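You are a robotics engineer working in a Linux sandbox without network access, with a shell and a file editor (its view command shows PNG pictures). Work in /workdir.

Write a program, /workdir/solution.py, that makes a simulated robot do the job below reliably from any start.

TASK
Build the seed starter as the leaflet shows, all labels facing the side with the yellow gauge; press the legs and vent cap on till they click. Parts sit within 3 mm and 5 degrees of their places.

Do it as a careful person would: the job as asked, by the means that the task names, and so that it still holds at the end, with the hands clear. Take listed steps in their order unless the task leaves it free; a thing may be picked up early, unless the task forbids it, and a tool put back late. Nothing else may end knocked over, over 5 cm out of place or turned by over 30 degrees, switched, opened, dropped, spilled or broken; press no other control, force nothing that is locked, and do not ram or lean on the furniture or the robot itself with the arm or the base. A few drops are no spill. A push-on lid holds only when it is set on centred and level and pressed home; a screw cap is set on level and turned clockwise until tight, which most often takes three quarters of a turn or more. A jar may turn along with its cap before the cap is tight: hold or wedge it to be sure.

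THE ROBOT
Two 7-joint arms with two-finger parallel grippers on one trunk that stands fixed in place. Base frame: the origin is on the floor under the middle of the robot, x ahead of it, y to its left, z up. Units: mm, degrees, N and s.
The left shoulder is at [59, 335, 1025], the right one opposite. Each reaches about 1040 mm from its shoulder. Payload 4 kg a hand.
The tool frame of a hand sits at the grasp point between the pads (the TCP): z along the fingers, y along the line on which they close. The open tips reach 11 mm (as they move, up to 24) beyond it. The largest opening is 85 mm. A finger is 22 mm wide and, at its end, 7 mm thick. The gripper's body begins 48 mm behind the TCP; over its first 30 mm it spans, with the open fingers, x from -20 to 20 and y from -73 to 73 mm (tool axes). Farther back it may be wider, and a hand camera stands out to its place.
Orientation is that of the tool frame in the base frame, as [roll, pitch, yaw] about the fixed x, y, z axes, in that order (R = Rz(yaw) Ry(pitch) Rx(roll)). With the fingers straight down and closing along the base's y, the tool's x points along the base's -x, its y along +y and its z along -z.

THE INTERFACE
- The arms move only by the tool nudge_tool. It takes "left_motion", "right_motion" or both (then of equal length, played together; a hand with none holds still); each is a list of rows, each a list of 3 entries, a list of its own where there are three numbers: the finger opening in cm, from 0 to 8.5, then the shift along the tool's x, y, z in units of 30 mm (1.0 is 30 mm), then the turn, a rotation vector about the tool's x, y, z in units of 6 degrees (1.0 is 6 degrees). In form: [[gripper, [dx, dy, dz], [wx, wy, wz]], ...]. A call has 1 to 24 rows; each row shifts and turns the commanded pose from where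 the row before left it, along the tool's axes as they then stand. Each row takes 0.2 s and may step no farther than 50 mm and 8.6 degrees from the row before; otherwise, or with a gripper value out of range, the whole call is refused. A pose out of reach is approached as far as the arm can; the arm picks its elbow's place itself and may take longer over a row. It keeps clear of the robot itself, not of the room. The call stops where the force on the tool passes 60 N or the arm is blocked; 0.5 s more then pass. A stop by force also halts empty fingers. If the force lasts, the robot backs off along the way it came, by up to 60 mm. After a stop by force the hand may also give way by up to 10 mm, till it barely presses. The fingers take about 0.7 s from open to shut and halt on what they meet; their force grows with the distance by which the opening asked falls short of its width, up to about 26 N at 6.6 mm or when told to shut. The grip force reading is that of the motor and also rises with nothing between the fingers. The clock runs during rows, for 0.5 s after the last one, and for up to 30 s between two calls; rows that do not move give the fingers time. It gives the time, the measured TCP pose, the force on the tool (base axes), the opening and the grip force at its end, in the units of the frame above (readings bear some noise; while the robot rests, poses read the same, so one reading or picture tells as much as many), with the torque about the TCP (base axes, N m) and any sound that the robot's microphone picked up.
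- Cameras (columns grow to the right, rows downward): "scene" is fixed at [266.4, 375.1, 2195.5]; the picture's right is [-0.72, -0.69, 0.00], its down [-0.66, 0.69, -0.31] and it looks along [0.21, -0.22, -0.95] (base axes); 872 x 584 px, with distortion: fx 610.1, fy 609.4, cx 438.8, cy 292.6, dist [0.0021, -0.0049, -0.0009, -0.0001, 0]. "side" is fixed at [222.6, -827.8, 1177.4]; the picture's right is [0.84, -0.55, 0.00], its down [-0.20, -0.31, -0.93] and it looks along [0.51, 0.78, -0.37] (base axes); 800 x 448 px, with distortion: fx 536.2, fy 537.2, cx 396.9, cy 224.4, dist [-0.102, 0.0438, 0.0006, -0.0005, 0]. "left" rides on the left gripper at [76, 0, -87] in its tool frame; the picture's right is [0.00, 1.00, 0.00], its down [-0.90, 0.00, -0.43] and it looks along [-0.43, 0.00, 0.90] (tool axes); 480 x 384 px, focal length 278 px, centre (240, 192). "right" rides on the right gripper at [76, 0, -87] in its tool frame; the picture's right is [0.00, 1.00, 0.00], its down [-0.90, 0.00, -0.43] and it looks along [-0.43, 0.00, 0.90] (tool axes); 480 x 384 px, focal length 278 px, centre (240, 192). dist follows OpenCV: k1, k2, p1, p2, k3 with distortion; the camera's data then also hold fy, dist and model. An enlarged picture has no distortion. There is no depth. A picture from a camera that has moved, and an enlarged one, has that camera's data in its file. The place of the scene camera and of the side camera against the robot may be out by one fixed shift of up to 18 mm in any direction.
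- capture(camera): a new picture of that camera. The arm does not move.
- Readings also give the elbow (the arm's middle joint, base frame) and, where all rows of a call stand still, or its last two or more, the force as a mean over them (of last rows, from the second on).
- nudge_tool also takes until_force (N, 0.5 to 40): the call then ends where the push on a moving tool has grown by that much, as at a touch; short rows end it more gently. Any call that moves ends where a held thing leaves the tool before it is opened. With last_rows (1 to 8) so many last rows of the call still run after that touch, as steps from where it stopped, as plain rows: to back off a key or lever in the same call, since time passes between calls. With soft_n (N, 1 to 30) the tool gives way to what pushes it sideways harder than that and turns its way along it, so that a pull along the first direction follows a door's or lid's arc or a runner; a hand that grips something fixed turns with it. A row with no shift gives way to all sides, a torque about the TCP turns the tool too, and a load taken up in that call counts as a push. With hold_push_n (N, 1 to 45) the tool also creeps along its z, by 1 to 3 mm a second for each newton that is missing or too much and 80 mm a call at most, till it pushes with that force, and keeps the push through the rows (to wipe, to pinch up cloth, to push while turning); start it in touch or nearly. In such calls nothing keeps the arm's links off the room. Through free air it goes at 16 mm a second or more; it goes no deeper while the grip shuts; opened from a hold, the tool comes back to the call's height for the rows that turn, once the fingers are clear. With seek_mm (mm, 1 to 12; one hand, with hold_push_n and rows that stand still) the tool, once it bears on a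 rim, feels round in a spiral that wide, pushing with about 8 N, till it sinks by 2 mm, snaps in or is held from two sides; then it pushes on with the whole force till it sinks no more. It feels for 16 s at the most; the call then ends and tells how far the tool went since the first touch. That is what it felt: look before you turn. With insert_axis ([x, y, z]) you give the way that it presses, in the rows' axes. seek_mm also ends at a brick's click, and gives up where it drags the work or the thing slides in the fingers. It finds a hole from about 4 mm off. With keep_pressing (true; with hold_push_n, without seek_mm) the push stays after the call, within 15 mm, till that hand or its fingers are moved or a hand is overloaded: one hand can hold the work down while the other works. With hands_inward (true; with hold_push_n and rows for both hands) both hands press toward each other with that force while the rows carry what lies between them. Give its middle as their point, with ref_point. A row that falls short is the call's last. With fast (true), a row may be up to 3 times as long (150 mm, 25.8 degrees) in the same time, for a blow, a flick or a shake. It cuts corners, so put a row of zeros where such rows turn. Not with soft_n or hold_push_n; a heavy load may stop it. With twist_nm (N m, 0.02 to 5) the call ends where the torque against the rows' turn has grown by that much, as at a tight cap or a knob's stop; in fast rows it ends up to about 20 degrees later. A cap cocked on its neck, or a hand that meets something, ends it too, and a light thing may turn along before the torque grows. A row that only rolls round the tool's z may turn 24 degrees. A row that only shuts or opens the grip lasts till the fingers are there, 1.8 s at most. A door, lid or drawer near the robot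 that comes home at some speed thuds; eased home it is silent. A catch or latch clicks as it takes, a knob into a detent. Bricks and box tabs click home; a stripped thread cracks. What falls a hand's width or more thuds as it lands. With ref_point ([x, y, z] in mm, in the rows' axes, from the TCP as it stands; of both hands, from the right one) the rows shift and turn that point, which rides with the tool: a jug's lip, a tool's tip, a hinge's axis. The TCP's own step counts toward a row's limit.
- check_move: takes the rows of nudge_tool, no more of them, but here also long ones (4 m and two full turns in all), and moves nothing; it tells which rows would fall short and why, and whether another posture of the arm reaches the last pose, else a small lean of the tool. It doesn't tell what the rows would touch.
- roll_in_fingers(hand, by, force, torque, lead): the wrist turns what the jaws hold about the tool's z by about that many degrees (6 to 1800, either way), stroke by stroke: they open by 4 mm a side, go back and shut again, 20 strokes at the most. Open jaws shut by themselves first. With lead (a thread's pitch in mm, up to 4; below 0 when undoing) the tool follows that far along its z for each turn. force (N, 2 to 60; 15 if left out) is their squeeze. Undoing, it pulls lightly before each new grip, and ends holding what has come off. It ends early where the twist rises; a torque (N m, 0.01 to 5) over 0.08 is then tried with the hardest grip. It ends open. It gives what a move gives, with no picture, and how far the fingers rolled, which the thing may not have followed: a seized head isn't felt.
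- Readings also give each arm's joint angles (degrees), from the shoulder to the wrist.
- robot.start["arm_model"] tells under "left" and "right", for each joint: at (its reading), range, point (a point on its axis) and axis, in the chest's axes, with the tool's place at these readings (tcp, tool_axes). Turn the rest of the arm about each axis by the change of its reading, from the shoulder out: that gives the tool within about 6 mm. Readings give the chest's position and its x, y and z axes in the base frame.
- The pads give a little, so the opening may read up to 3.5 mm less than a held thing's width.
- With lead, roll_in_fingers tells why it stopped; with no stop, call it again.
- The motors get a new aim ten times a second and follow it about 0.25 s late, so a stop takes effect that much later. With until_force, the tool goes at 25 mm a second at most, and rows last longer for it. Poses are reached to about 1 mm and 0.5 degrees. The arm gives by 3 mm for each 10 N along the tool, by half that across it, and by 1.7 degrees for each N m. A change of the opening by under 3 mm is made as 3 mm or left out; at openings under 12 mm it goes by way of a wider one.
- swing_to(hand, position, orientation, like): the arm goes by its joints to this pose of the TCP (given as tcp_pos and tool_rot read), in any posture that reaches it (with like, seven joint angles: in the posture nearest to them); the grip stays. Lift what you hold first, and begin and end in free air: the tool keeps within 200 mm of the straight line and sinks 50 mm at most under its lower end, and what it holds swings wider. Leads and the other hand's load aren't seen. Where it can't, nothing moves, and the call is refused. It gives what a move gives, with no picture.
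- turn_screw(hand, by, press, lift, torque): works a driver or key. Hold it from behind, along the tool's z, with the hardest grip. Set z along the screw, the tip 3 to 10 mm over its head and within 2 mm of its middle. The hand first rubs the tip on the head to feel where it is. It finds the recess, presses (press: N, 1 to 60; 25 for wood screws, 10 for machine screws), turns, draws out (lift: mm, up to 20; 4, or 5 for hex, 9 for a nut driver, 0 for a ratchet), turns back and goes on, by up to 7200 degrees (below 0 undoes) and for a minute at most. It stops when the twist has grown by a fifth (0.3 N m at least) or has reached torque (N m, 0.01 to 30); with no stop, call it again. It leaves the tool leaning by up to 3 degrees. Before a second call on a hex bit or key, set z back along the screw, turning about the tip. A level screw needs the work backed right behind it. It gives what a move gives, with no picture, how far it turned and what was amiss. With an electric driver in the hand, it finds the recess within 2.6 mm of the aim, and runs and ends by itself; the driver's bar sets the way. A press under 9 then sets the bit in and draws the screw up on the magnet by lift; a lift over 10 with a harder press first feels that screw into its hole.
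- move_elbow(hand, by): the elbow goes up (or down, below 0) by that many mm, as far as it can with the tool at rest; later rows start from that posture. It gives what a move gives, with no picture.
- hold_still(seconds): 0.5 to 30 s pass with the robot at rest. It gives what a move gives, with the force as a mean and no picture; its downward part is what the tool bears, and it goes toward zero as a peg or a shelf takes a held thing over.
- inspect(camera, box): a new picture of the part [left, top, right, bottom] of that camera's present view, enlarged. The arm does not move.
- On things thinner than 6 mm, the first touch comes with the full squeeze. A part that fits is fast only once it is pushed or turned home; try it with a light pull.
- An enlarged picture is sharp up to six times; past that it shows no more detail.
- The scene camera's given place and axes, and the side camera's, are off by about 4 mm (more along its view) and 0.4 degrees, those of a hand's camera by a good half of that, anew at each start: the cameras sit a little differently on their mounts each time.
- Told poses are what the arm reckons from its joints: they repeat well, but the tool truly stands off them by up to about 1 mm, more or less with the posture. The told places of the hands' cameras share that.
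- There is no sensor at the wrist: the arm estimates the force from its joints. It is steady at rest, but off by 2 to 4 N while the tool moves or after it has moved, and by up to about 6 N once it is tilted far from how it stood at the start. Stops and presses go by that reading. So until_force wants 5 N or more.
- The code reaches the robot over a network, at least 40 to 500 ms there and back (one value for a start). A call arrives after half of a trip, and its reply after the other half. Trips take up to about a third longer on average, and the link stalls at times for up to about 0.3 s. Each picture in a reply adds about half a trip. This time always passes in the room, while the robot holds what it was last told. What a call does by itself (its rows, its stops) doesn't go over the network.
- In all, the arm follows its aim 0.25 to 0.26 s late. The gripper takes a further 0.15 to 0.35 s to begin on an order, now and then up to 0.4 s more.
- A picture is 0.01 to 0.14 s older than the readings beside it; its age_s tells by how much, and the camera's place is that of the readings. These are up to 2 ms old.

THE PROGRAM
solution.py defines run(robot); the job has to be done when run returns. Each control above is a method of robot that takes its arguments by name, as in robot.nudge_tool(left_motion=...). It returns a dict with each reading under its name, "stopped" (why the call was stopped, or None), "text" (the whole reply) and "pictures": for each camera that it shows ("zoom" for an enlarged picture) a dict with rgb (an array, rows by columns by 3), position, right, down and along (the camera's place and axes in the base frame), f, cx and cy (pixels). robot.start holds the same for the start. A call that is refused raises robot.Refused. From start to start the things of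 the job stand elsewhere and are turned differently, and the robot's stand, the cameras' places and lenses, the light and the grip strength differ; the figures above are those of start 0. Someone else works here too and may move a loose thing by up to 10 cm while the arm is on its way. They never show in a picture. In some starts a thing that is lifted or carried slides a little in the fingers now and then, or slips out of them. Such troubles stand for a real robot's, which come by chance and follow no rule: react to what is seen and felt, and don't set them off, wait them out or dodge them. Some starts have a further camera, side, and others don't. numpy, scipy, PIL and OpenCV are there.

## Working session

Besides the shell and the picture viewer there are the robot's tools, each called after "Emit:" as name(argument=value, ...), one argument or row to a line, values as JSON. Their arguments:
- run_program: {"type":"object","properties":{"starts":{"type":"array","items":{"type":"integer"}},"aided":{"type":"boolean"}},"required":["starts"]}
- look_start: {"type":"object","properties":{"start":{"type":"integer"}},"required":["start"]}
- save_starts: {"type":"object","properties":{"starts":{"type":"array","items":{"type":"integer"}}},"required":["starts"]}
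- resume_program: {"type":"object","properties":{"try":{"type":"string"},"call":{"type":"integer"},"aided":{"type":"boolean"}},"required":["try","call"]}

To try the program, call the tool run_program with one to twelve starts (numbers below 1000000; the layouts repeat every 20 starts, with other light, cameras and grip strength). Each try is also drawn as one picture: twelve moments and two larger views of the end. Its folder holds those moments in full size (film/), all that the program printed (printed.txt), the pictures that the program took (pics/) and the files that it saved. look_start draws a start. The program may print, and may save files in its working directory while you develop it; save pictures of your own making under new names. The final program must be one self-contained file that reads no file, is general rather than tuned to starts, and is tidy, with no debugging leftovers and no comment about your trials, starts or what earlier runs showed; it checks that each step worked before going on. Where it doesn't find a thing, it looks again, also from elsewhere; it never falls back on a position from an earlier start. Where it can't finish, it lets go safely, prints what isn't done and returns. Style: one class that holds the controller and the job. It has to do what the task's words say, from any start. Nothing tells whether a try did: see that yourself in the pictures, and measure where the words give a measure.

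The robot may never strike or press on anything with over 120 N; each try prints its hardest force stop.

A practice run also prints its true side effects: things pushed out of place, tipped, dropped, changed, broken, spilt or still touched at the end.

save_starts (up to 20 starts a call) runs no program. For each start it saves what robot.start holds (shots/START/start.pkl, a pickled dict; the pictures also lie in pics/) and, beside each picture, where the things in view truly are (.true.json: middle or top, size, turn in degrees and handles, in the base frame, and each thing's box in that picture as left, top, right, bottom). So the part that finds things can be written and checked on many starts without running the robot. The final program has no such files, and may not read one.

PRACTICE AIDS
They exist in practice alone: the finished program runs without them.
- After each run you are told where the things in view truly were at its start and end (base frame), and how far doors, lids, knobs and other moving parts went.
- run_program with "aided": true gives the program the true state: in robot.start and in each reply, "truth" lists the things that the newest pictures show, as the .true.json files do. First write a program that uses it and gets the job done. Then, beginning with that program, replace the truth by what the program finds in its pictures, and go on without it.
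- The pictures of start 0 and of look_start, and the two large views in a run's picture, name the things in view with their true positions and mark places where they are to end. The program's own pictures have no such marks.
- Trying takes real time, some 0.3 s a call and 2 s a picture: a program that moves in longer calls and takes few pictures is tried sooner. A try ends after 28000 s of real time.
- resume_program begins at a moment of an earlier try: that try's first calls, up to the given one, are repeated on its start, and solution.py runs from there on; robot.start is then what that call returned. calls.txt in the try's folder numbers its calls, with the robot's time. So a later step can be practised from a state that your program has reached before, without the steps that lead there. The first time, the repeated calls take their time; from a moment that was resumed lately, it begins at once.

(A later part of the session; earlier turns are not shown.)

```bash
cd /workdir && sed -n 1500,1900p solution.py
```

```text
                & (twist < 155))
        return np.where(able, (np.maximum(excess, 0) ** 2).sum(0), np.inf)

    def effort(self, hand, tools, lift):
        """The strain of poses together with that of the way straight up from them."""
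        above = tools.copy()
        above[..., 2, 3] += lift
        strain = np.maximum(self.strain(hand, tools), self.strain(hand, above))
        _, slant, rise = np.moveaxis(tools[..., 2, :3], -1, 0)
        return np.where((rise < -0.5) & (abs(slant) < 0.72), strain + (slant / 0.3) ** 2, np.inf)

    @staticmethod
    def gap(points, things):
        """The distance of each point from the nearest of the things."""
        points = np.asarray(points, float)
        nearest = np.full(len(points), np.inf)
        for thing in things:
            local = carried(inverse(thing.pose), points)[:, None]
            boxes = SHAPES[thing.kind].boxes
            outside = np.maximum(np.maximum(boxes[:, :3] - local, local - boxes[:, 3:]), 0)
            nearest = np.minimum(nearest, np.sqrt((outside ** 2).sum(-1).min(-1)))
        return nearest

    def crowding(self, tool, opening, thing):
        """How close the hand comes to all else but a thing; infinite where it would touch."""
        fingers, body = (carried(tool, points) for points in hand_points(round(opening)))
        near = [other for other in self.standing()
                if other is not getattr(thing, "original", thing)
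                and np.linalg.norm(other.pose[:2, 3] - tool[:2, 3]) < 330]
        top = max(carried(other.pose, SHAPES[other.kind].points)[:, 2].max()
                  for other in near + [self.tray]) + 25
        finger_gap = self.gap(fingers[fingers[:, 2] < top], near).min(initial=np.inf)
        body_gap = min(self.gap(body[body[:, 2] < top], near).min(initial=np.inf),
                       body[:, 2].min() - self.table, self.leaflet_gap(tool, body))
        if finger_gap < 0.8 or body_gap < 6 or fingers[:, 2].min() < self.table - 1.5:
            return np.inf
        return (max(5 - finger_gap, 0) / 2) ** 2 + (max(20 - body_gap, 0) / 8) ** 2

    def leaflet_gap(self, tool, points):
        """The leaflet leans back from behind the tray and from behind all that lies there."""
        tray = self.tray.pose[:3, 3]
        foot = max(tray[0] + 135, tool[0, 3] + 45)
        points = points[abs(points[:, 1] - tray[1]) < 260]
        return (0.77 * (foot - points[:, 0]) + 0.64 * (points[:, 2] - self.table)).min(
            initial=np.inf)

    def grasps(self, thing):
        """Ways to hold a thing as it stands now, as tool poses in its own frame."""
        around = range(0, 360, 15)
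        if thing.kind == "leg":
            return [grasp((0, 0, LEG_HOLD), heading, lean, 16) for lean in LEANS
                    for heading in around]
        if thing.kind == "deck":
            depth = np.clip(self.table + 2.5 - thing.pose[2, 3], -7, 0)
            return [grasp((x, 0, depth), heading, lean, width, cost) for lean in LEANS
                    for x, width, cost, headings in ((0, 24, 0, (90, 270)), (29, 72, 1, (0, 180)),
                                                     (-29, 72, 1, (0, 180)))
                    for heading in headings]
        if thing.kind == "pot":
            return [grasp((0, 0, 48), heading, lean, 50) for lean in LEANS
                    for heading in (0, 90, 180, 270)]
        if thing.kind == "dome":
            return [grasp((0, 0, 88), heading, lean, 30) for lean in LEANS for heading in around]
        if thing.kind == "cap":
            return [grasp((0, 0, 2), heading, lean, 38) for lean in LEANS for heading in around]
        return [grasp((0, 0, LABEL_HOLD), heading, lean, width, cost) for lean in LEANS
                for width, cost, headings in ((2.2, 0, (90, 270)), (18, 1.5, (0, 180)))
                for heading in headings]

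    @staticmethod
    def sides(thing):
        """The sides of a thing from which it can be pinched and on which it can lie."""
        top = azimuth(thing.pose[2, :3])
        return {"leg": [top], "cap": top + np.arange(0, 360, 30), "deck": [], "dome": []}.get(
            thing.kind, range(0, 360, 90))

    def pinches(self, thing):
        """Ways to hold a thing that has toppled, as tool poses in its own frame."""
        found = []
        for side in self.sides(thing):
            # Where on the axis, how far past it the tips reach, the width and the cost.
            if thing.kind == "leg":
                holds = [(z, 7, 16, abs(z - 12) / 15) for z in (-2, 3, 7, 20, 33, 42)]
                found += [grasp((0, y, -7), heading + skew, lean, 50,
                                1 + abs(y) / 6 + abs(skew) / 4, side_frame(25, side))
                          for y, skew in product((-6, 0, 6), (-15, -8, 0, 8, 15))
                          if y * skew <= 0 for heading in (90, 270) for lean in LEANS]
            elif thing.kind == "cap":
                holds = [(8, 6, 38, 0), (-2, 14, 38, 0), (18, 14, 38, 0)]
            elif thing.kind == "pot":
                holds = [(38, 14, 48, 0), (44, 0, 48, 1)]
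            elif side % 180:
                holds = [(z, 4, 2.2, 1) for z in (15, 40, 65)]
            else:
                holds = [(z, -1.1, 18, abs(z - 30) / 40) for z in (13, 18, 30, 43, 56, 68, 74)]
                # Where there is no room beside a label, the pads' corners take it by its ends.
                found += [grasp((0, way * y, 1.1), way * 90, lean, 80, 4, side_frame(40, side),
                                flat=True)
                          for way in (-1, 1) for lean, y in ((-8, -9), (8, 9), (15, 7), (25, 5))]
            # Upright fingers ride over the edges of a flat thing, leaning ones catch them.
            found += [grasp((0, 0, -depth), heading, lean, width, cost, side_frame(z, side),
                            depth < 0) for z, depth, width, cost in holds
                      for heading in (0, 180) for lean in (*LEANS, 55) if lean or depth >= 0]
        return found

    def giving_grasps(self, thing):
        """Pinches near the foot of a slender thing, which leave its top to the other hand."""
        found = []
        for each in self.pinches(thing):
            (camera, _, ahead), height = each.tool[2, :3], each.pivot[2, 3]
            if (0 < height < (10 if thing.kind == "leg" else 35) and 15 < each.width < 20
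                    and (-0.05 if camera > 0 else -0.27) < ahead < 0.52):
                each.cost += camera > 0
                found.append(each)
        return found

    def plan(self, thing, grasps, seats, hands=HANDS, fetch=True, dues=0.0):
        """The easiest clear way to take a thing and to set it on one of the seats, or None.

        `dues` are what it will cost to go on from each of the seats.
        """
        options = []
        tools = np.reshape([each.tool for each in grasps], (-1, 4, 4))
        for hand in hands:
            costs = np.array([each.cost for each in grasps])[:, None] + dues
            if fetch:
                costs = costs + self.effort(hand, thing.pose @ tools, 60)[:, None]
            if seats:
                costs = costs + self.effort(hand, np.array(seats)[None] @ tools[:, None],
                                            ENTRY[thing.kind] + 15)
            options += [(costs[index], hand, *index) for index in zip(*np.where(costs < 30))]
        best, least, plays, patience = None, np.inf, {}, 800
        for cost, hand, number, place in sorted(options):
            if cost >= least or not patience:
                break
            hold = grasps[number]
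            if fetch and number not in plays:
                plays[number] = self.best_play(thing, hold)
            crowd, play = plays.get(number, (0, 16))
            cost, drop = cost + crowd, 0.0
            if seats and cost < least:
                crowd, drop = min(
                    (self.crowding(raised(seats[place] @ hold.tool, drop), hold.width + 5, thing)
                     + drop / 5, drop) for drop in ((0, 10) if thing.kind == "pot" else (0,)))
                cost, patience = cost + crowd, patience - 1
            if cost < least:
                least = cost
                best = Record(cost=cost, hand=hand, grasp=hold, play=play, drop=drop,
                              seat=seats[place] if seats else None, taker=None, move="seat")
        return best

    def best_play(self, thing, hold):
        """The crowding of a grasp with the widest opening that suits the place.

        Grasps like those that have just failed count as more crowded.
        """
        tool = thing.pose @ hold.tool
        failures = sum(np.linalg.norm((tool - tried)[:3, 3]) < 15
                       and abs(tool[:3, 1] @ tried[:3, 1]) > 0.9 for tried in self.tried)
        best = (np.inf, 0)
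        for play in (16, 10, 5) if self.crowding(tool, hold.width, thing) < np.inf else ():
            opening = np.clip(hold.width + play, 12, 85) if hold.width else 0
            best = min(best, (self.crowding(tool, opening, thing) + (16 - play) / 8, play))
            if best[0] < 0.7:
                break
        return best[0] + 8 * failures, best[1]

    @staticmethod
    def like_seats(thing, seat):
        """All poses that are as good as a seat; a label that stands keeps its front."""
        count = SHAPES[thing.kind].turns or 24
        seats = [seat @ upright((0, 0, 0), 360 * k / count) for k in range(count)]
        alike = [each for each in seats if thing.kind in LABEL_ORDER
                 and np.linalg.norm(turn_of(inverse(each) @ thing.pose)) < 45]
        return alike or seats

    def plan_hand_over(self, thing, seats):
        """One hand lifts a lying thing, the other takes it over upright and seats it."""
        height, width = (LEG_HOLD, 16) if thing.kind == "leg" else (LABEL_HOLD, 18)
        taking = [grasp((0, 0, height), 0, lean, width) for lean in (0, 10, 20, 30, 38)]
        giving, plans = self.giving_grasps(thing), []
        for giver in HANDS:
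            plan = self.plan(thing, giving, None, [giver])
            taker = plan and self.plan(thing, taking, seats, [other_hand(giver)], fetch=False)
            if taker:
                plan.taker, plan.cost = taker, plan.cost + 2 * taker.cost
                plans.append(plan)
        return min(plans, key=lambda plan: plan.cost, default=None)

    def rests(self, thing):
        """Poses in which a thing can be left where there is room; legs stay inside the tray."""
        model = SHAPES[thing.kind]
        others = [other for other in self.standing() if other is not thing] + self.shunned
        spots = [carried(self.tray.pose, (-15, y, TRAY_FLOOR)) for y in (0, -50, 50)]
        if thing.kind != "leg":
            spots = []
            for side in (-1, 1):
                grid = carried(self.tray.pose, [(x, side * y, 0) for x in range(-120, 90, 20)
                                                for y in range(200, 410, 20)])
                room = np.minimum.reduce([self.gap(grid + 8 * UP, others),
                                          grid[:, 0] - self.tray.pose[0, 3] + 230])
                room = np.minimum(room, np.ptp(model.points) / 2 + 70)
                spots.append(grid[np.argmax(room - abs(grid[:, 0] - 540) / 8 - np.linalg.norm(
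                    grid - thing.pose[:3, 3], axis=1) / 25)])
        attitudes = [] if thing.kind in LABEL_ORDER else [np.eye(4)]
        if thing.kind in SLENDER or tilt_of(thing.pose) > 45:
            # A label cannot be laid flat from a grip on its faces, but falls if it is left tipped.
            sides = (0, 75, 105, 180, 255, 285) if thing.kind in LABEL_ORDER else self.sides(thing)
            attitudes += [lying((0, 0, 0), 0, model.height, side) for side in sides]
        places = []
        for spot, attitude, yaw in product(spots, attitudes, range(0, 360, 30)):
            place = upright(spot - UP * carried(attitude, model.points)[:, 2].min(), yaw) @ attitude
            outline = carried(place, model.skin)
            outline = outline[outline[:, 2] > spot[2] + 12 * (thing.kind == "leg") - 1]
            if (outline[:, 0].min() > self.tray.pose[0, 3] - 195
                    and self.gap(outline, others).min() > 10):
                places.append(place)
        for rack, slot in product(self.loose("rack") * (thing.kind in LABEL_ORDER), RACK_PLACES):
            place = rack.pose @ pose_at((0, slot, RACK_FLOOR))
            if self.gap(carried(place, [(0, 0, 45), (0, 0, 75)]), others).min() > 18:
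                places += self.like_seats(thing, place)
        return places

    def plan_aside(self, thing, seats):
        """A way to move a thing to a clear place from where it can be taken better."""
        places, dues = self.rests(thing), []
        for place in places:
            ghost = Record(kind=thing.kind, pose=place, original=thing)
            if on_edge(ghost) or (tilt_of(place) > 45 and thing.kind not in SLENDER):
                # It is still to be raised or to fall flat, best with its top towards the robot.
                dues.append(12 + 2 * place[0, 2])
            else:
                onward = self.plan_direct(ghost, seats)
                dues.append(2 + onward.cost if onward else np.inf)
        grasps = self.pinches(thing) if tilt_of(thing.pose) > 35 else []
        grasps += self.grasps(thing) if tilt_of(thing.pose) < 55 else []
        plan = self.plan(thing, grasps, places, dues=np.array(dues)) if places else None
        if plan:
            plan.move = "aside"
        return plan

    def plan_drag(self, thing, _):
        """A way to draw a flat label under the finger tips to where it can be pinched."""
        if thing.kind not in LABEL_ORDER or abs(thing.pose[2, 0]) < 0.9:
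            return None
        # The cap is light enough to be shoved out of the way.
        others = [other for other in self.standing() if other is not thing and other.kind != "cap"]
        points = carried(raised(thing.pose, 3), SHAPES[thing.kind].skin * (1, 0.6, 1))
        places, dues = [], []
        for shift in np.vstack([ring(radius, 0)[::3] for radius in (8, 16, 28, 42, 60)]):
            ghost = Record(kind=thing.kind, pose=shifted(thing.pose, shift), original=thing)
            swept = np.linspace(points, points + shift, 25)[5:].reshape(-1, 3)
            if self.gap(swept, others).min() > 0:
                onward = self.plan(ghost, self.pinches(ghost), None)
                if onward:
                    places.append(ghost.pose)
                    dues.append(onward.cost + np.linalg.norm(shift) / 60)
        face = 0 if thing.pose[2, 0] > 0 else 180
        touches = [grasp((0, y, 1.1), heading, lean, 0, abs(y) / 3 + abs(z - 40) / 30,
                         side_frame(z, face)) for z, y, heading, lean
                   in product((16, 28, 40, 52, 68), (0, -3, 3, -6, 6), range(0, 360, 90), LEANS)]
        plan = self.plan(thing, touches, places, dues=np.array(dues)) if places else None
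        if plan:
            plan.move = "drag"
        return plan

    def plan_direct(self, thing, seats):
        if tilt_of(thing.pose) < 45:
            return self.plan(thing, self.grasps(thing), seats)
        return self.plan_hand_over(thing, seats) if thing.kind in SLENDER else None

    def route(self, things, seat):
        """The best first move to bring one of the things to a seat, with that thing."""
        plans = []
        for planner, fair in ((self.plan_direct, 6), (self.plan_aside, np.inf),
                              (self.plan_drag, np.inf)):
            plans += [(plan, thing) for thing in things
                      for plan in [planner(thing, self.like_seats(thing, seat))] if plan]
            if any(plan.cost < fair for plan, _ in plans):
                break
        return min(plans, default=(None, None), key=lambda each: each[0].cost
                   + np.linalg.norm((each[1].pose - seat)[:2, 3]) / 60)

    # ------------------------------------------------------------------------- looking closely

    def viewpoint(self, hand, tool, thing):
        """A clear pose over a tool pose from which the hand's camera sees most of a thing."""
        load = self.load[hand]
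        options = []
        for rise, ahead, aside in product((0, 30, 60), (0, -35, 35, -70), (0, -35, 35)):
            shift = carried(upright((0, 0, 0), self.heading(hand, tool)), (ahead, aside, 0))
            pose = self.within_reach(hand, raised(self.aloft(hand, shifted(tool, shift)), rise))
            if load:
                load.thing.pose = pose @ load.hold
            view = self.view_from(hand, pose, load.width if load else 85)
            points = carried(thing.pose, SHAPES[thing.kind].points)
            seen = self.in_sight(view, points[::2], self.screens(thing)).mean()
            options.append((np.hypot(ahead, aside) / 600 + pose[2, 3] / (300 if load else 1000)
                            - seen + min(self.strain(hand, pose), 20) / 40, len(options), pose))
        return min(options)[2]

    def refit(self, picture, thing, *spreads, pivot=None):
        """Corrects a thing's pose by a picture, by a wider spread only if that fits far better.

        Returns the score of the fit, or 0 if none convinces.
        """
        guess, least, best = thing.pose, CONVINCING.get(thing.kind, 0.55), 0
        for spread in spreads:
            pose, score = self.fit([picture], thing.kind, guess, spread, pivot,
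                                   self.screens(thing))
            if score > least:
                thing.pose, least, best = pose, score - 0.04, score
            least += 0.12
            if least > 0.95:
                break
        return best

    def picture_of(self, hand, thing, margin=12):
        return self.close_up(hand, carried(thing.pose, SHAPES[thing.kind].points), margin)

    def confirm(self, hand, thing):
        """Makes sure of a loose thing's place and of its neighbours' before the hand goes down."""
        picture = self.picture_of(hand, thing, 55)
        if thing.slot:
            rack = self.loose("rack")[0]
            found = self.refit(picture, rack, (2, 3, 0.5, 0.4, 0.2, 1))
            self.fill_rack(rack)
            if found and self.fit([picture], thing.kind, thing.pose, spread_of(thing.kind),
                                  screens=self.screens(thing))[1] > 0.5:
                return True
            # A rack that was moved by the width of a slot fits as well as one that was not.
            self.forget(rack)
            return False
        for other in self.standing():
            if other.loose and other is not thing and not other.exact and self.gap(
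                    carried(thing.pose, SHAPES[thing.kind].points), [other]).min() < 60:
                other.exact = self.refit(picture, other, spread_of(other.kind)) > 0
        thing.exact = self.refit(picture, thing, spread_of(thing.kind)) > 0
        if thing.exact:
            self.orient([picture], thing)
        return thing.exact

    def check_load(self, hand):
        """Measures how the load really sits in the fingers, unless they hide it."""
        load, tool = self.load[hand], self.tool(hand)
        thing, pivot = load.thing, tool @ load.pivot
        self.require(self.holds(hand), f"keeping hold of the {thing.kind}")
        thing.pose = guess = tool @ load.hold
        picture = self.picture_of(hand, thing)
        # A pot shows too little of a slight tilt, and hangs as it was taken.
        tilt = 0.1 if thing.kind == "pot" else 1
        best = self.refit(picture, thing, (1, 0.3, 1, 0.5 * tilt, 1.2 * tilt, 0.7),
                          (2, 0.3, 2, 0.5 * tilt, 4 * tilt, 1), (6, 0.3, 6, 0.5, 12, 2),
                          pivot=pivot)
        # After a poor fit it may have slid and swung far; a label seen edge-on would not tell.
        if best < 0.8 and load.width > 5:
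            for sink, swing in product((0, 10), range(-24, 25, 8)):
                slid = pivot @ pose_at((0, 0, -sink), (0, swing, 0))
                pose, score = self.fit([picture], thing.kind, slid @ inverse(pivot) @ guess,
                                       (3, 0.3, 4, 0.5, 4, 1), slid, self.screens(thing))
                if score > max(best, 0.93):
                    thing.pose, best = pose, score
        load.hold = inverse(tool) @ thing.pose

    # ------------------------------------------------------------------------- handling things

    def holds(self, hand):
        load = self.load[hand]
        return bool(load) and max(load.width - 5, 1) < self.opening(hand) < load.width + 4

    def take_hold(self, hand, thing, hold):
        """Shuts the fingers on a thing; they centre it between them."""
        before = self.grip[hand]
        self.set_grip(hand, 0)
        slip = (inverse(self.tool(hand)) @ thing.pose @ hold.tool)[:3, 3] * (1, 0, 1)
        place = pose_at(slip) @ inverse(hold.tool)
        self.load[hand] = Record(thing=thing, hold=place, pivot=place @ hold.pivot,
                                 width=hold.width, origin=thing.pose, slot=thing.slot)
        if not self.holds(hand):
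            self.load[hand] = None
            self.set_grip(hand, before)
        self.require(self.load[hand], f"gripping the {thing.kind}")
        thing.slot, thing.stray, self.tried = None, False, []

    def let_go(self, hand, play=6):
        load = self.load[hand]
        self.set_grip(hand, max(load.width + play, 12))
        load.thing.pose = self.tool(hand) @ load.hold
        self.load[hand] = None

    def rise(self, hand):
        self.aim[hand] = self.tool(hand)
        return self.glide(hand, self.aloft(hand, self.aim[hand]), pace=30)

    def review(self, thing, plan, seat):
        """Takes a close look at a thing; returns the plan as that look leaves it."""
        self.give_way(plan.hand)
        self.open_wide(plan.hand)
        self.travel(plan.hand, self.viewpoint(plan.hand, thing.pose @ plan.grasp.tool, thing))
        self.require(self.confirm(plan.hand, thing), f"finding the {thing.kind} at its place")
        plan, _ = self.route([thing], seat)
```

```bash
cd /workdir && sed -n 1900,2260p solution.py
```

```text
        plan, _ = self.route([thing], seat)
        self.require(plan, f"finding a grasp on the {thing.kind}")
        return plan

    def pick(self, thing, plan):
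        """Goes down round a thing, grips it and lifts it."""
        hand, tool = plan.hand, thing.pose @ plan.grasp.tool
        up = unit(UP - tool[2, 1] * tool[:3, 1])
        top = carried(thing.pose, SHAPES[thing.kind].points)[:, 2].max()
        tips = carried(tool, hand_points(round(plan.grasp.width))[0])[:, 2].min()
        above = shifted(tool, up * (max(top - tips, 0) + 12) / up[2])
        self.give_way(hand)
        self.tried.append(tool)
        self.require(self.travel(hand, self.aloft(hand, above)), f"reaching the {thing.kind}")
        self.set_grip(hand, max(plan.grasp.width + plan.play, 12))
        # Under the deck the finger tips may land on one of its slats.
        spare = 9 if thing.kind == "deck" else 3
        clear = self.glide(hand, above, pace=30) and self.feel_down(
            hand, shifted(tool, up * 2 * plan.grasp.flat), 2 if plan.grasp.flat else 4, up) < spare
        self.require(clear, f"getting the fingers round the {thing.kind}")
        if plan.grasp.flat:
            self.feel_down(hand, shifted(tool, -7 * up), 0.6, up)
            self.follow(hand, [shifted(self.tool(hand), -3 * up)])
        self.take_hold(hand, thing, plan.grasp)
        self.require(self.rise(hand) and self.holds(hand), f"lifting the {thing.kind}")

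    def touch(self, thing, plan):
        """Sets the finger tips on a thing."""
        hand, tool = plan.hand, thing.pose @ plan.grasp.tool
        self.give_way(hand)
        self.set_grip(hand, plan.grasp.width)
        self.require(self.travel(hand, raised(tool, 22)), f"reaching the {thing.kind}")
        self.feel_down(hand, raised(tool, -6))

    def drag(self, thing, plan):
        """Draws a flat thing along under a light push of the finger tips."""
        self.tried.append(thing.pose @ plan.grasp.tool)
        self.touch(thing, plan)
        start, shift = raised(self.tool(plan.hand), -2.5), (plan.seat - thing.pose)[:3, 3]
        self.follow(plan.hand, [shifted(start, shift * share) for share in np.linspace(0, 1, 16)])
        self.rise(plan.hand)
        thing.pose, thing.stray = plan.seat, False

    def hand_over(self, giver, plan):
        """Holds a slender thing out over the tray, top up, for the other hand to take."""
        taker, load = plan.hand, self.load[giver]
        thing = load.thing
        point = np.minimum(self.tray.pose[:3, 3], (640, np.inf, np.inf))
        lean = np.sign(load.hold[0, 2]) * (45 + plan.grasp.lean / 2)
        tool = self.above_all(giver, tool_pose(point, -90 * HANDS[giver] * np.sign(lean), lean))
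        self.require(self.carry(giver, tool), f"carrying the {thing.kind}")
        self.check_load(giver)
        towards = azimuth(-load.hold[2, :3])
        spin = towards if thing.kind == "leg" else 180 * round(towards / 180)
        load.hold = load.hold @ upright((0, 0, 0), spin)
        thing.pose = self.tool(giver) @ load.hold
        goal = thing.pose @ plan.grasp.tool
        self.grip[taker] = 40.0
        self.require(self.travel(taker, goal @ pose_at((0, 0, -60))) and self.glide(
            taker, goal, pace=12) and self.holds(giver), f"reaching for the {thing.kind}")
        self.take_hold(taker, thing, plan.grasp)
        self.let_go(giver, 16)
        self.glide(giver, tool @ pose_at((0, 0, -80)), pace=25)
        self.park(giver)

    @staticmethod
    def settle(thing, step):
        """Notes a seated thing's place and turn as seen, but upright and at its seat's height."""
        top = carried(thing.pose, (0, 0, SHAPES[thing.kind].height))
        turn = turn_of(inverse(step.seat) @ thing.pose)[2] if SHAPES[thing.kind].turns else 0
        thing.pose = upright((*top[:2], step.seat[2, 3]),
                             azimuth(step.seat[:3, 0]) + wrapped(2 * turn) / 2)

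    @staticmethod
    def seat_of(step):
        """Where a step's part belongs, given where the parts under it were last seen."""
        moves = [base.thing.pose @ inverse(base.seat) for base in step.bases]
        return np.mean(moves, 0) @ step.seat if moves else step.seat

    def sight_bases(self, hand, step):
        """Looks at what a part is to stand on, with the hand that is to set it there."""
        points = np.vstack([carried(base.thing.pose, SHAPES[base.kind].points)
                            for base in step.bases])
        picture = self.close_up(hand, points, 7)
        moves, unseen = [], []
        for base in step.bases:
            before = base.thing.pose
            if step.kind == "dome":
                # Through the dome the deck is best told by the white pins of its legs.
                pose, score = self.fit([picture], "pins", before, (2, 2, 0.3, 0.2, 0.2, 0.7))
                base.thing.pose = pose if score > 0.55 else before
            else:
                self.refit(picture, base.thing, (1.5, 1.5, 0.3, 0.2, 0.2, 0.5))
            if base.thing.pose is before:
                unseen.append(base.thing)
            else:
                self.settle(base.thing, base)
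                moves.append((base.thing.pose - before)[:3, 3])
        for thing in unseen if moves else ():
            thing.pose = shifted(thing.pose, np.mean(moves, 0))

    @staticmethod
    def corner_first(seat, goal, side):
        """The dome's way into the deck's rim: a corner, then the near edge, then all the rest."""
        corner = seat @ pose_at((-75, 116 * side, 0))
        # How far the corner is drawn in along x and y, and how far the dome is tipped towards it.
        stages = [(4.5, 6, 3, 4.5), (4.5, -2, 3, 4.5), (4.5, -2, 0, 4.5), (4.5, 0, 0, 4.5),
                  (-3.5, 0, 0, 4.5), (-3.5, 0, 0, 0), (0, 0, 0, 0)]
        return [corner @ pose_at((x, -side * y, 1), (-side * roll, -pitch, 0))
                @ inverse(corner) @ goal for pair in zip(stages, stages[1:])
                for x, y, roll, pitch in np.linspace(*pair, 6)]

    def lower_load(self, hand, step, spin, drop=0.0):
        """Brings the load down on a seat, aiming anew each time that it catches on something."""
        load, kind = self.load[hand], step.kind
        slotted = kind in LABEL_ORDER and tilt_of(step.seat) < 45
        entry = ENTRY[kind] - drop if step.bases or slotted else 5
        wide, side = 7 if kind in LABEL_ORDER else 1.5, HANDS[hand]
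        for nudge in ((0, 0), (0, 0), (0, wide), (0, -wide), (1.5, 0), (-1.5, 0)):
            goal = self.seat_of(step) @ spin @ inverse(load.hold)
            view = (self.viewpoint(hand, goal, step.bases[0].thing) if len(step.bases) == 1
                    else self.aloft(hand, goal))
            self.require(self.carry(hand, view), f"carrying the {kind}")
            self.check_load(hand)
            if step.bases:
                self.sight_bases(hand, step)
            seat = shifted(self.seat_of(step), (*nudge, drop))
            goal = seat @ spin @ inverse(load.hold)
            first, *rest = (self.corner_first(seat, goal, side) if kind == "dome" and step.bases
                            else [goal])
            over = self.aloft(hand, first)
            lead = self.way(hand, self.aim[hand], raised(over, max(
                self.aim[hand][2, 3] - over[2, 3], 0)), 30)
            self.require(self.glide(hand, raised(first, entry + 15), lead=lead, pace=30),
                         f"bringing the {kind} down")
            pace, beyond, short = 2.5 if entry > 20 else 1.2, 0 if drop else 5, np.inf
            if not rest or (self.feel_down(hand, first, pace) < 3.5 and self.follow(hand, rest)):
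                short = self.feel_down(hand, raised(goal, -beyond), pace) - beyond
            self.require(self.holds(hand), f"keeping hold of the {kind}")
            if short < SLACK[kind] or self.clicked:
                return
            self.rise(hand)
            side = -side
        raise RuntimeError(f"fitting the {kind} in")

    def set_down(self, hand, place):
        """Puts the load down in a clear place."""
        thing = self.load[hand].thing
        self.lower_load(hand, Record(kind=thing.kind, seat=place, bases=[]), np.eye(4))
        self.let_go(hand)
        thing.pose = place
        self.rise(hand)
        if on_edge(thing):
            self.forget(thing)

    def press(self, hand):
        """Pushes straight down in stages till there is a click, then eases off."""
        start = self.aim[hand] = self.tool(hand)
        for _ in range(9):
            if self.clicked or self.force(hand)[2] > 33:
                break
            stage = (start - self.tool(hand))[:3, 3] * (1, 1, 0) - 3 * UP
            self.follow(hand, [shifted(self.aim[hand], stage * share) for share in (0.5, 1)])
        self.follow(hand, [raised(self.tool(hand), -1)])

    def tap(self, thing):
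        """Presses home with the finger tips a part that stands on its seat without a click."""
        height, opening = CLICKING[thing.kind]
        plan = self.plan(thing, [grasp((0, 0, height), heading, lean, opening) for lean in LEANS
                                 for heading in range(0, 360, 15)], None)
        self.require(plan, f"reaching the {thing.kind} to press it")
        self.touch(thing, plan)
        self.press(plan.hand)
        self.rise(plan.hand)
        return plan.hand

    def nearest_seat(self, thing, step):
        return min(self.like_seats(thing, self.seat_of(step)),
                   key=lambda seat: np.linalg.norm(seat - thing.pose))

    def sits(self, thing, step):
        """Whether a thing stands on a step's seat."""
        model, miss = SHAPES[thing.kind], inverse(self.nearest_seat(thing, step)) @ thing.pose
        middle = UP * model.height / 2
        return (np.linalg.norm((carried(miss, middle) - middle)[:2]) < 3.5
                and (carried(miss, model.points) - model.points)[:, 2].max()
                < {"dome": 3.2, "pot": 7}.get(thing.kind, 4.2)
                and np.linalg.norm(turn_of(miss)[:2 + bool(model.turns)]) < 4.5)

    def check_seat(self, hand, thing, step):
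        """Looks at a thing that was let go, and ticks its step off if it has clicked or sits."""
        thing.pose = self.nearest_seat(thing, step)
        self.open_wide(hand)
        self.travel(hand, self.viewpoint(hand, self.aim[hand], thing))
        seen = self.refit(self.picture_of(hand, thing), thing, (1.5, 1.5, 2, 1.5, 1.5, 1.5),
                          (4, 4, 5, 4, 4, 4))
        self.require(seen or self.clicked, f"seeing the {thing.kind} on its seat")
        if not (self.clicked or self.sits(thing, step)):
            # One view tells a height poorly, so a doubt is settled from three sides.
            pictures = self.look_round(middle_of(thing), 40 + radius_of(thing.kind), 3)
            thing.pose, _ = self.fit(pictures, thing.kind, thing.pose, (2, 2, 4, 2, 2, 2),
                                     screens=self.screens(thing))
        if self.clicked or self.sits(thing, step):
            self.tick_off(thing, step)

    def tick_off(self, thing, step):
        self.settle(thing, step)
        thing.loose, step.thing = False, thing

    # --------------------------------------------------------------------------------- the job

    def loose(self, kind):
        return [thing for thing in self.things if thing.kind == kind and thing.loose]

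    def unload(self, hand):
        """Sets down what is in a hand, where it came from or where there is room, if it can."""
        load = self.load[hand]
        self.give_way(hand)
        self.rise(hand)
        places = [load.origin] if load.slot or load.thing.kind == "deck" else self.rests(load.thing)
        hold = Record(tool=inverse(load.hold), width=load.width, cost=0)
        plan = places and self.plan(load.thing, [hold], places, [hand], fetch=False)
        try:
            self.require(plan, "finding room")
            self.set_down(hand, plan.seat)
            load.thing.slot = load.slot
            return True
        except RuntimeError:
            if self.opening(hand) > 1:
                tool = self.tool(hand)
                self.feel_down(hand, raised(tool, self.table - self.lowest(hand, tool)), 3)
            return False

    def recover(self):
        """Gets both hands empty and clear; tells whether a load was set down in a known place."""
        known = False
        for hand in sorted(HANDS, key=lambda hand: bool(self.load[hand])):
            if self.load[hand]:
                self.set_grip(hand, 0)
                known = self.opening(hand) > 1 and self.unload(hand)
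            if self.load[hand]:
                self.let_go(hand)
            self.rise(hand)
        return known

    def bring(self, thing, plan, step):
        """Fetches a part and seats it, or moves it to where it can be taken better."""
        seat = self.seat_of(step)
        if not thing.stray:
            plan = self.review(thing, plan, seat)
        if plan.move == "drag":
            self.drag(thing, plan)
            return
        self.pick(thing, plan)
        if plan.move == "aside":
            self.set_down(plan.hand, plan.seat)
            return
        if plan.taker:
            self.hand_over(plan.hand, plan.taker)
            plan = plan.taker
        hand = plan.hand
        self.lower_load(hand, step, inverse(seat) @ plan.seat, plan.drop)
        if step.kind in CLICKING:
            self.press(hand)
        self.let_go(hand)
        self.rise(hand)
        if step.kind in CLICKING and not self.clicked:
            thing.pose = self.nearest_seat(thing, step)
            hand = self.tap(thing)
        self.check_seat(hand, thing, step)

    def try_step(self, step):
        """Makes one move towards a step; parts that have strayed go first."""
        self.search(step.kind)
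        parts = self.loose(step.kind)
        suspects, self.clicked = parts, False
        try:
            for thing in parts:
                if thing.stray and self.sits(thing, step):
                    if step.kind in CLICKING:
                        self.check_seat(self.tap(thing), thing, step)
                    else:
                        self.tick_off(thing, step)
                    return
            plan, thing = self.route([each for each in parts if each.stray], self.seat_of(step))
            if not plan:
                plan, thing = self.route(parts, self.seat_of(step))
            self.require(plan, f"finding a {step.kind} that can be taken")
            suspects = [thing]
            self.bring(thing, plan, step)
        except (RuntimeError, self.robot.Refused):
            for thing in () if self.recover() else suspects:
                self.forget(thing)
            raise

    def persist(self, action, done, tries, trouble):
        """Repeats an action till its end is reached, and raises the last trouble if it is not."""
        for _ in range(tries):
            try:
                action()
            except (RuntimeError, self.robot.Refused) as error:
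                trouble = error
            if done():
                return
        raise RuntimeError(trouble)

    def install(self, step):
        self.persist(lambda: self.try_step(step), lambda: step.thing, 12,
                     f"seating the {step.kind}")

    def leaflet(self):
        """The steps in their order, each with its part, its seat and the steps under it."""
        def step(kind, place, level, bases=()):
            return Record(kind=kind, seat=self.tray.pose @ pose_at((*place, level)), bases=bases,
                          thing=None)
        pegs = [step("peg", place, 0) for place in PEG_PLACES]
        for peg in pegs:
            peg.thing = part("peg", peg.seat, loose=False)
            self.things.append(peg.thing)
        legs = [step("leg", place, TRAY_FLOOR, [peg]) for place, peg in zip(PEG_PLACES, pegs)]
        deck = step("deck", (0, 0), DECK_LEVEL, legs)
        pots = [step("pot", place, TRAY_FLOOR, [deck]) for place in POT_PLACES]
        labels = [step(kind, place, TRAY_FLOOR + SLOT_FLOOR, [pot])
                  for kind, place, pot in zip(2 * LABEL_ORDER, POT_PLACES, pots)]
        dome = step("dome", (0, 0), DECK_LEVEL + DECK_PLATE, [deck])
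        cap = step("cap", (0, 0), DECK_LEVEL + DECK_PLATE + CAP_LEVEL, [dome])
        return [*legs, deck, *pots, *labels, dome, cap]

    def prepare(self):
        """Finds the tray and all that lies about it."""
        self.find_tray()
        self.steps = self.leaflet()
        self.survey()
        self.read_rack()
        for kind in dict.fromkeys(step.kind for step in self.steps):
            self.search(kind)
        # The frame of slats that the deck lies on stays behind and takes up as much room as a tray.
        self.shunned = [part("tray", raised(deck.pose, -13)) for deck in self.loose("deck")]

    def build(self):
        """Does the job, or else stops with empty hands and tells what is left."""
        try:
            self.persist(self.prepare, lambda: self.steps, 3, "finding the tray")
            for step in self.steps:
                if not step.thing:
                    self.install(step)
        except RuntimeError as trouble:
            left = ", ".join(step.kind for step in self.steps if not step.thing) or "any part"
            print(f"Failed in {trouble}. Not in place: {left}.")
        for hand in HANDS:
            self.park(hand)


def run(robot):
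    SeedStarterBuilder(robot).build()
```

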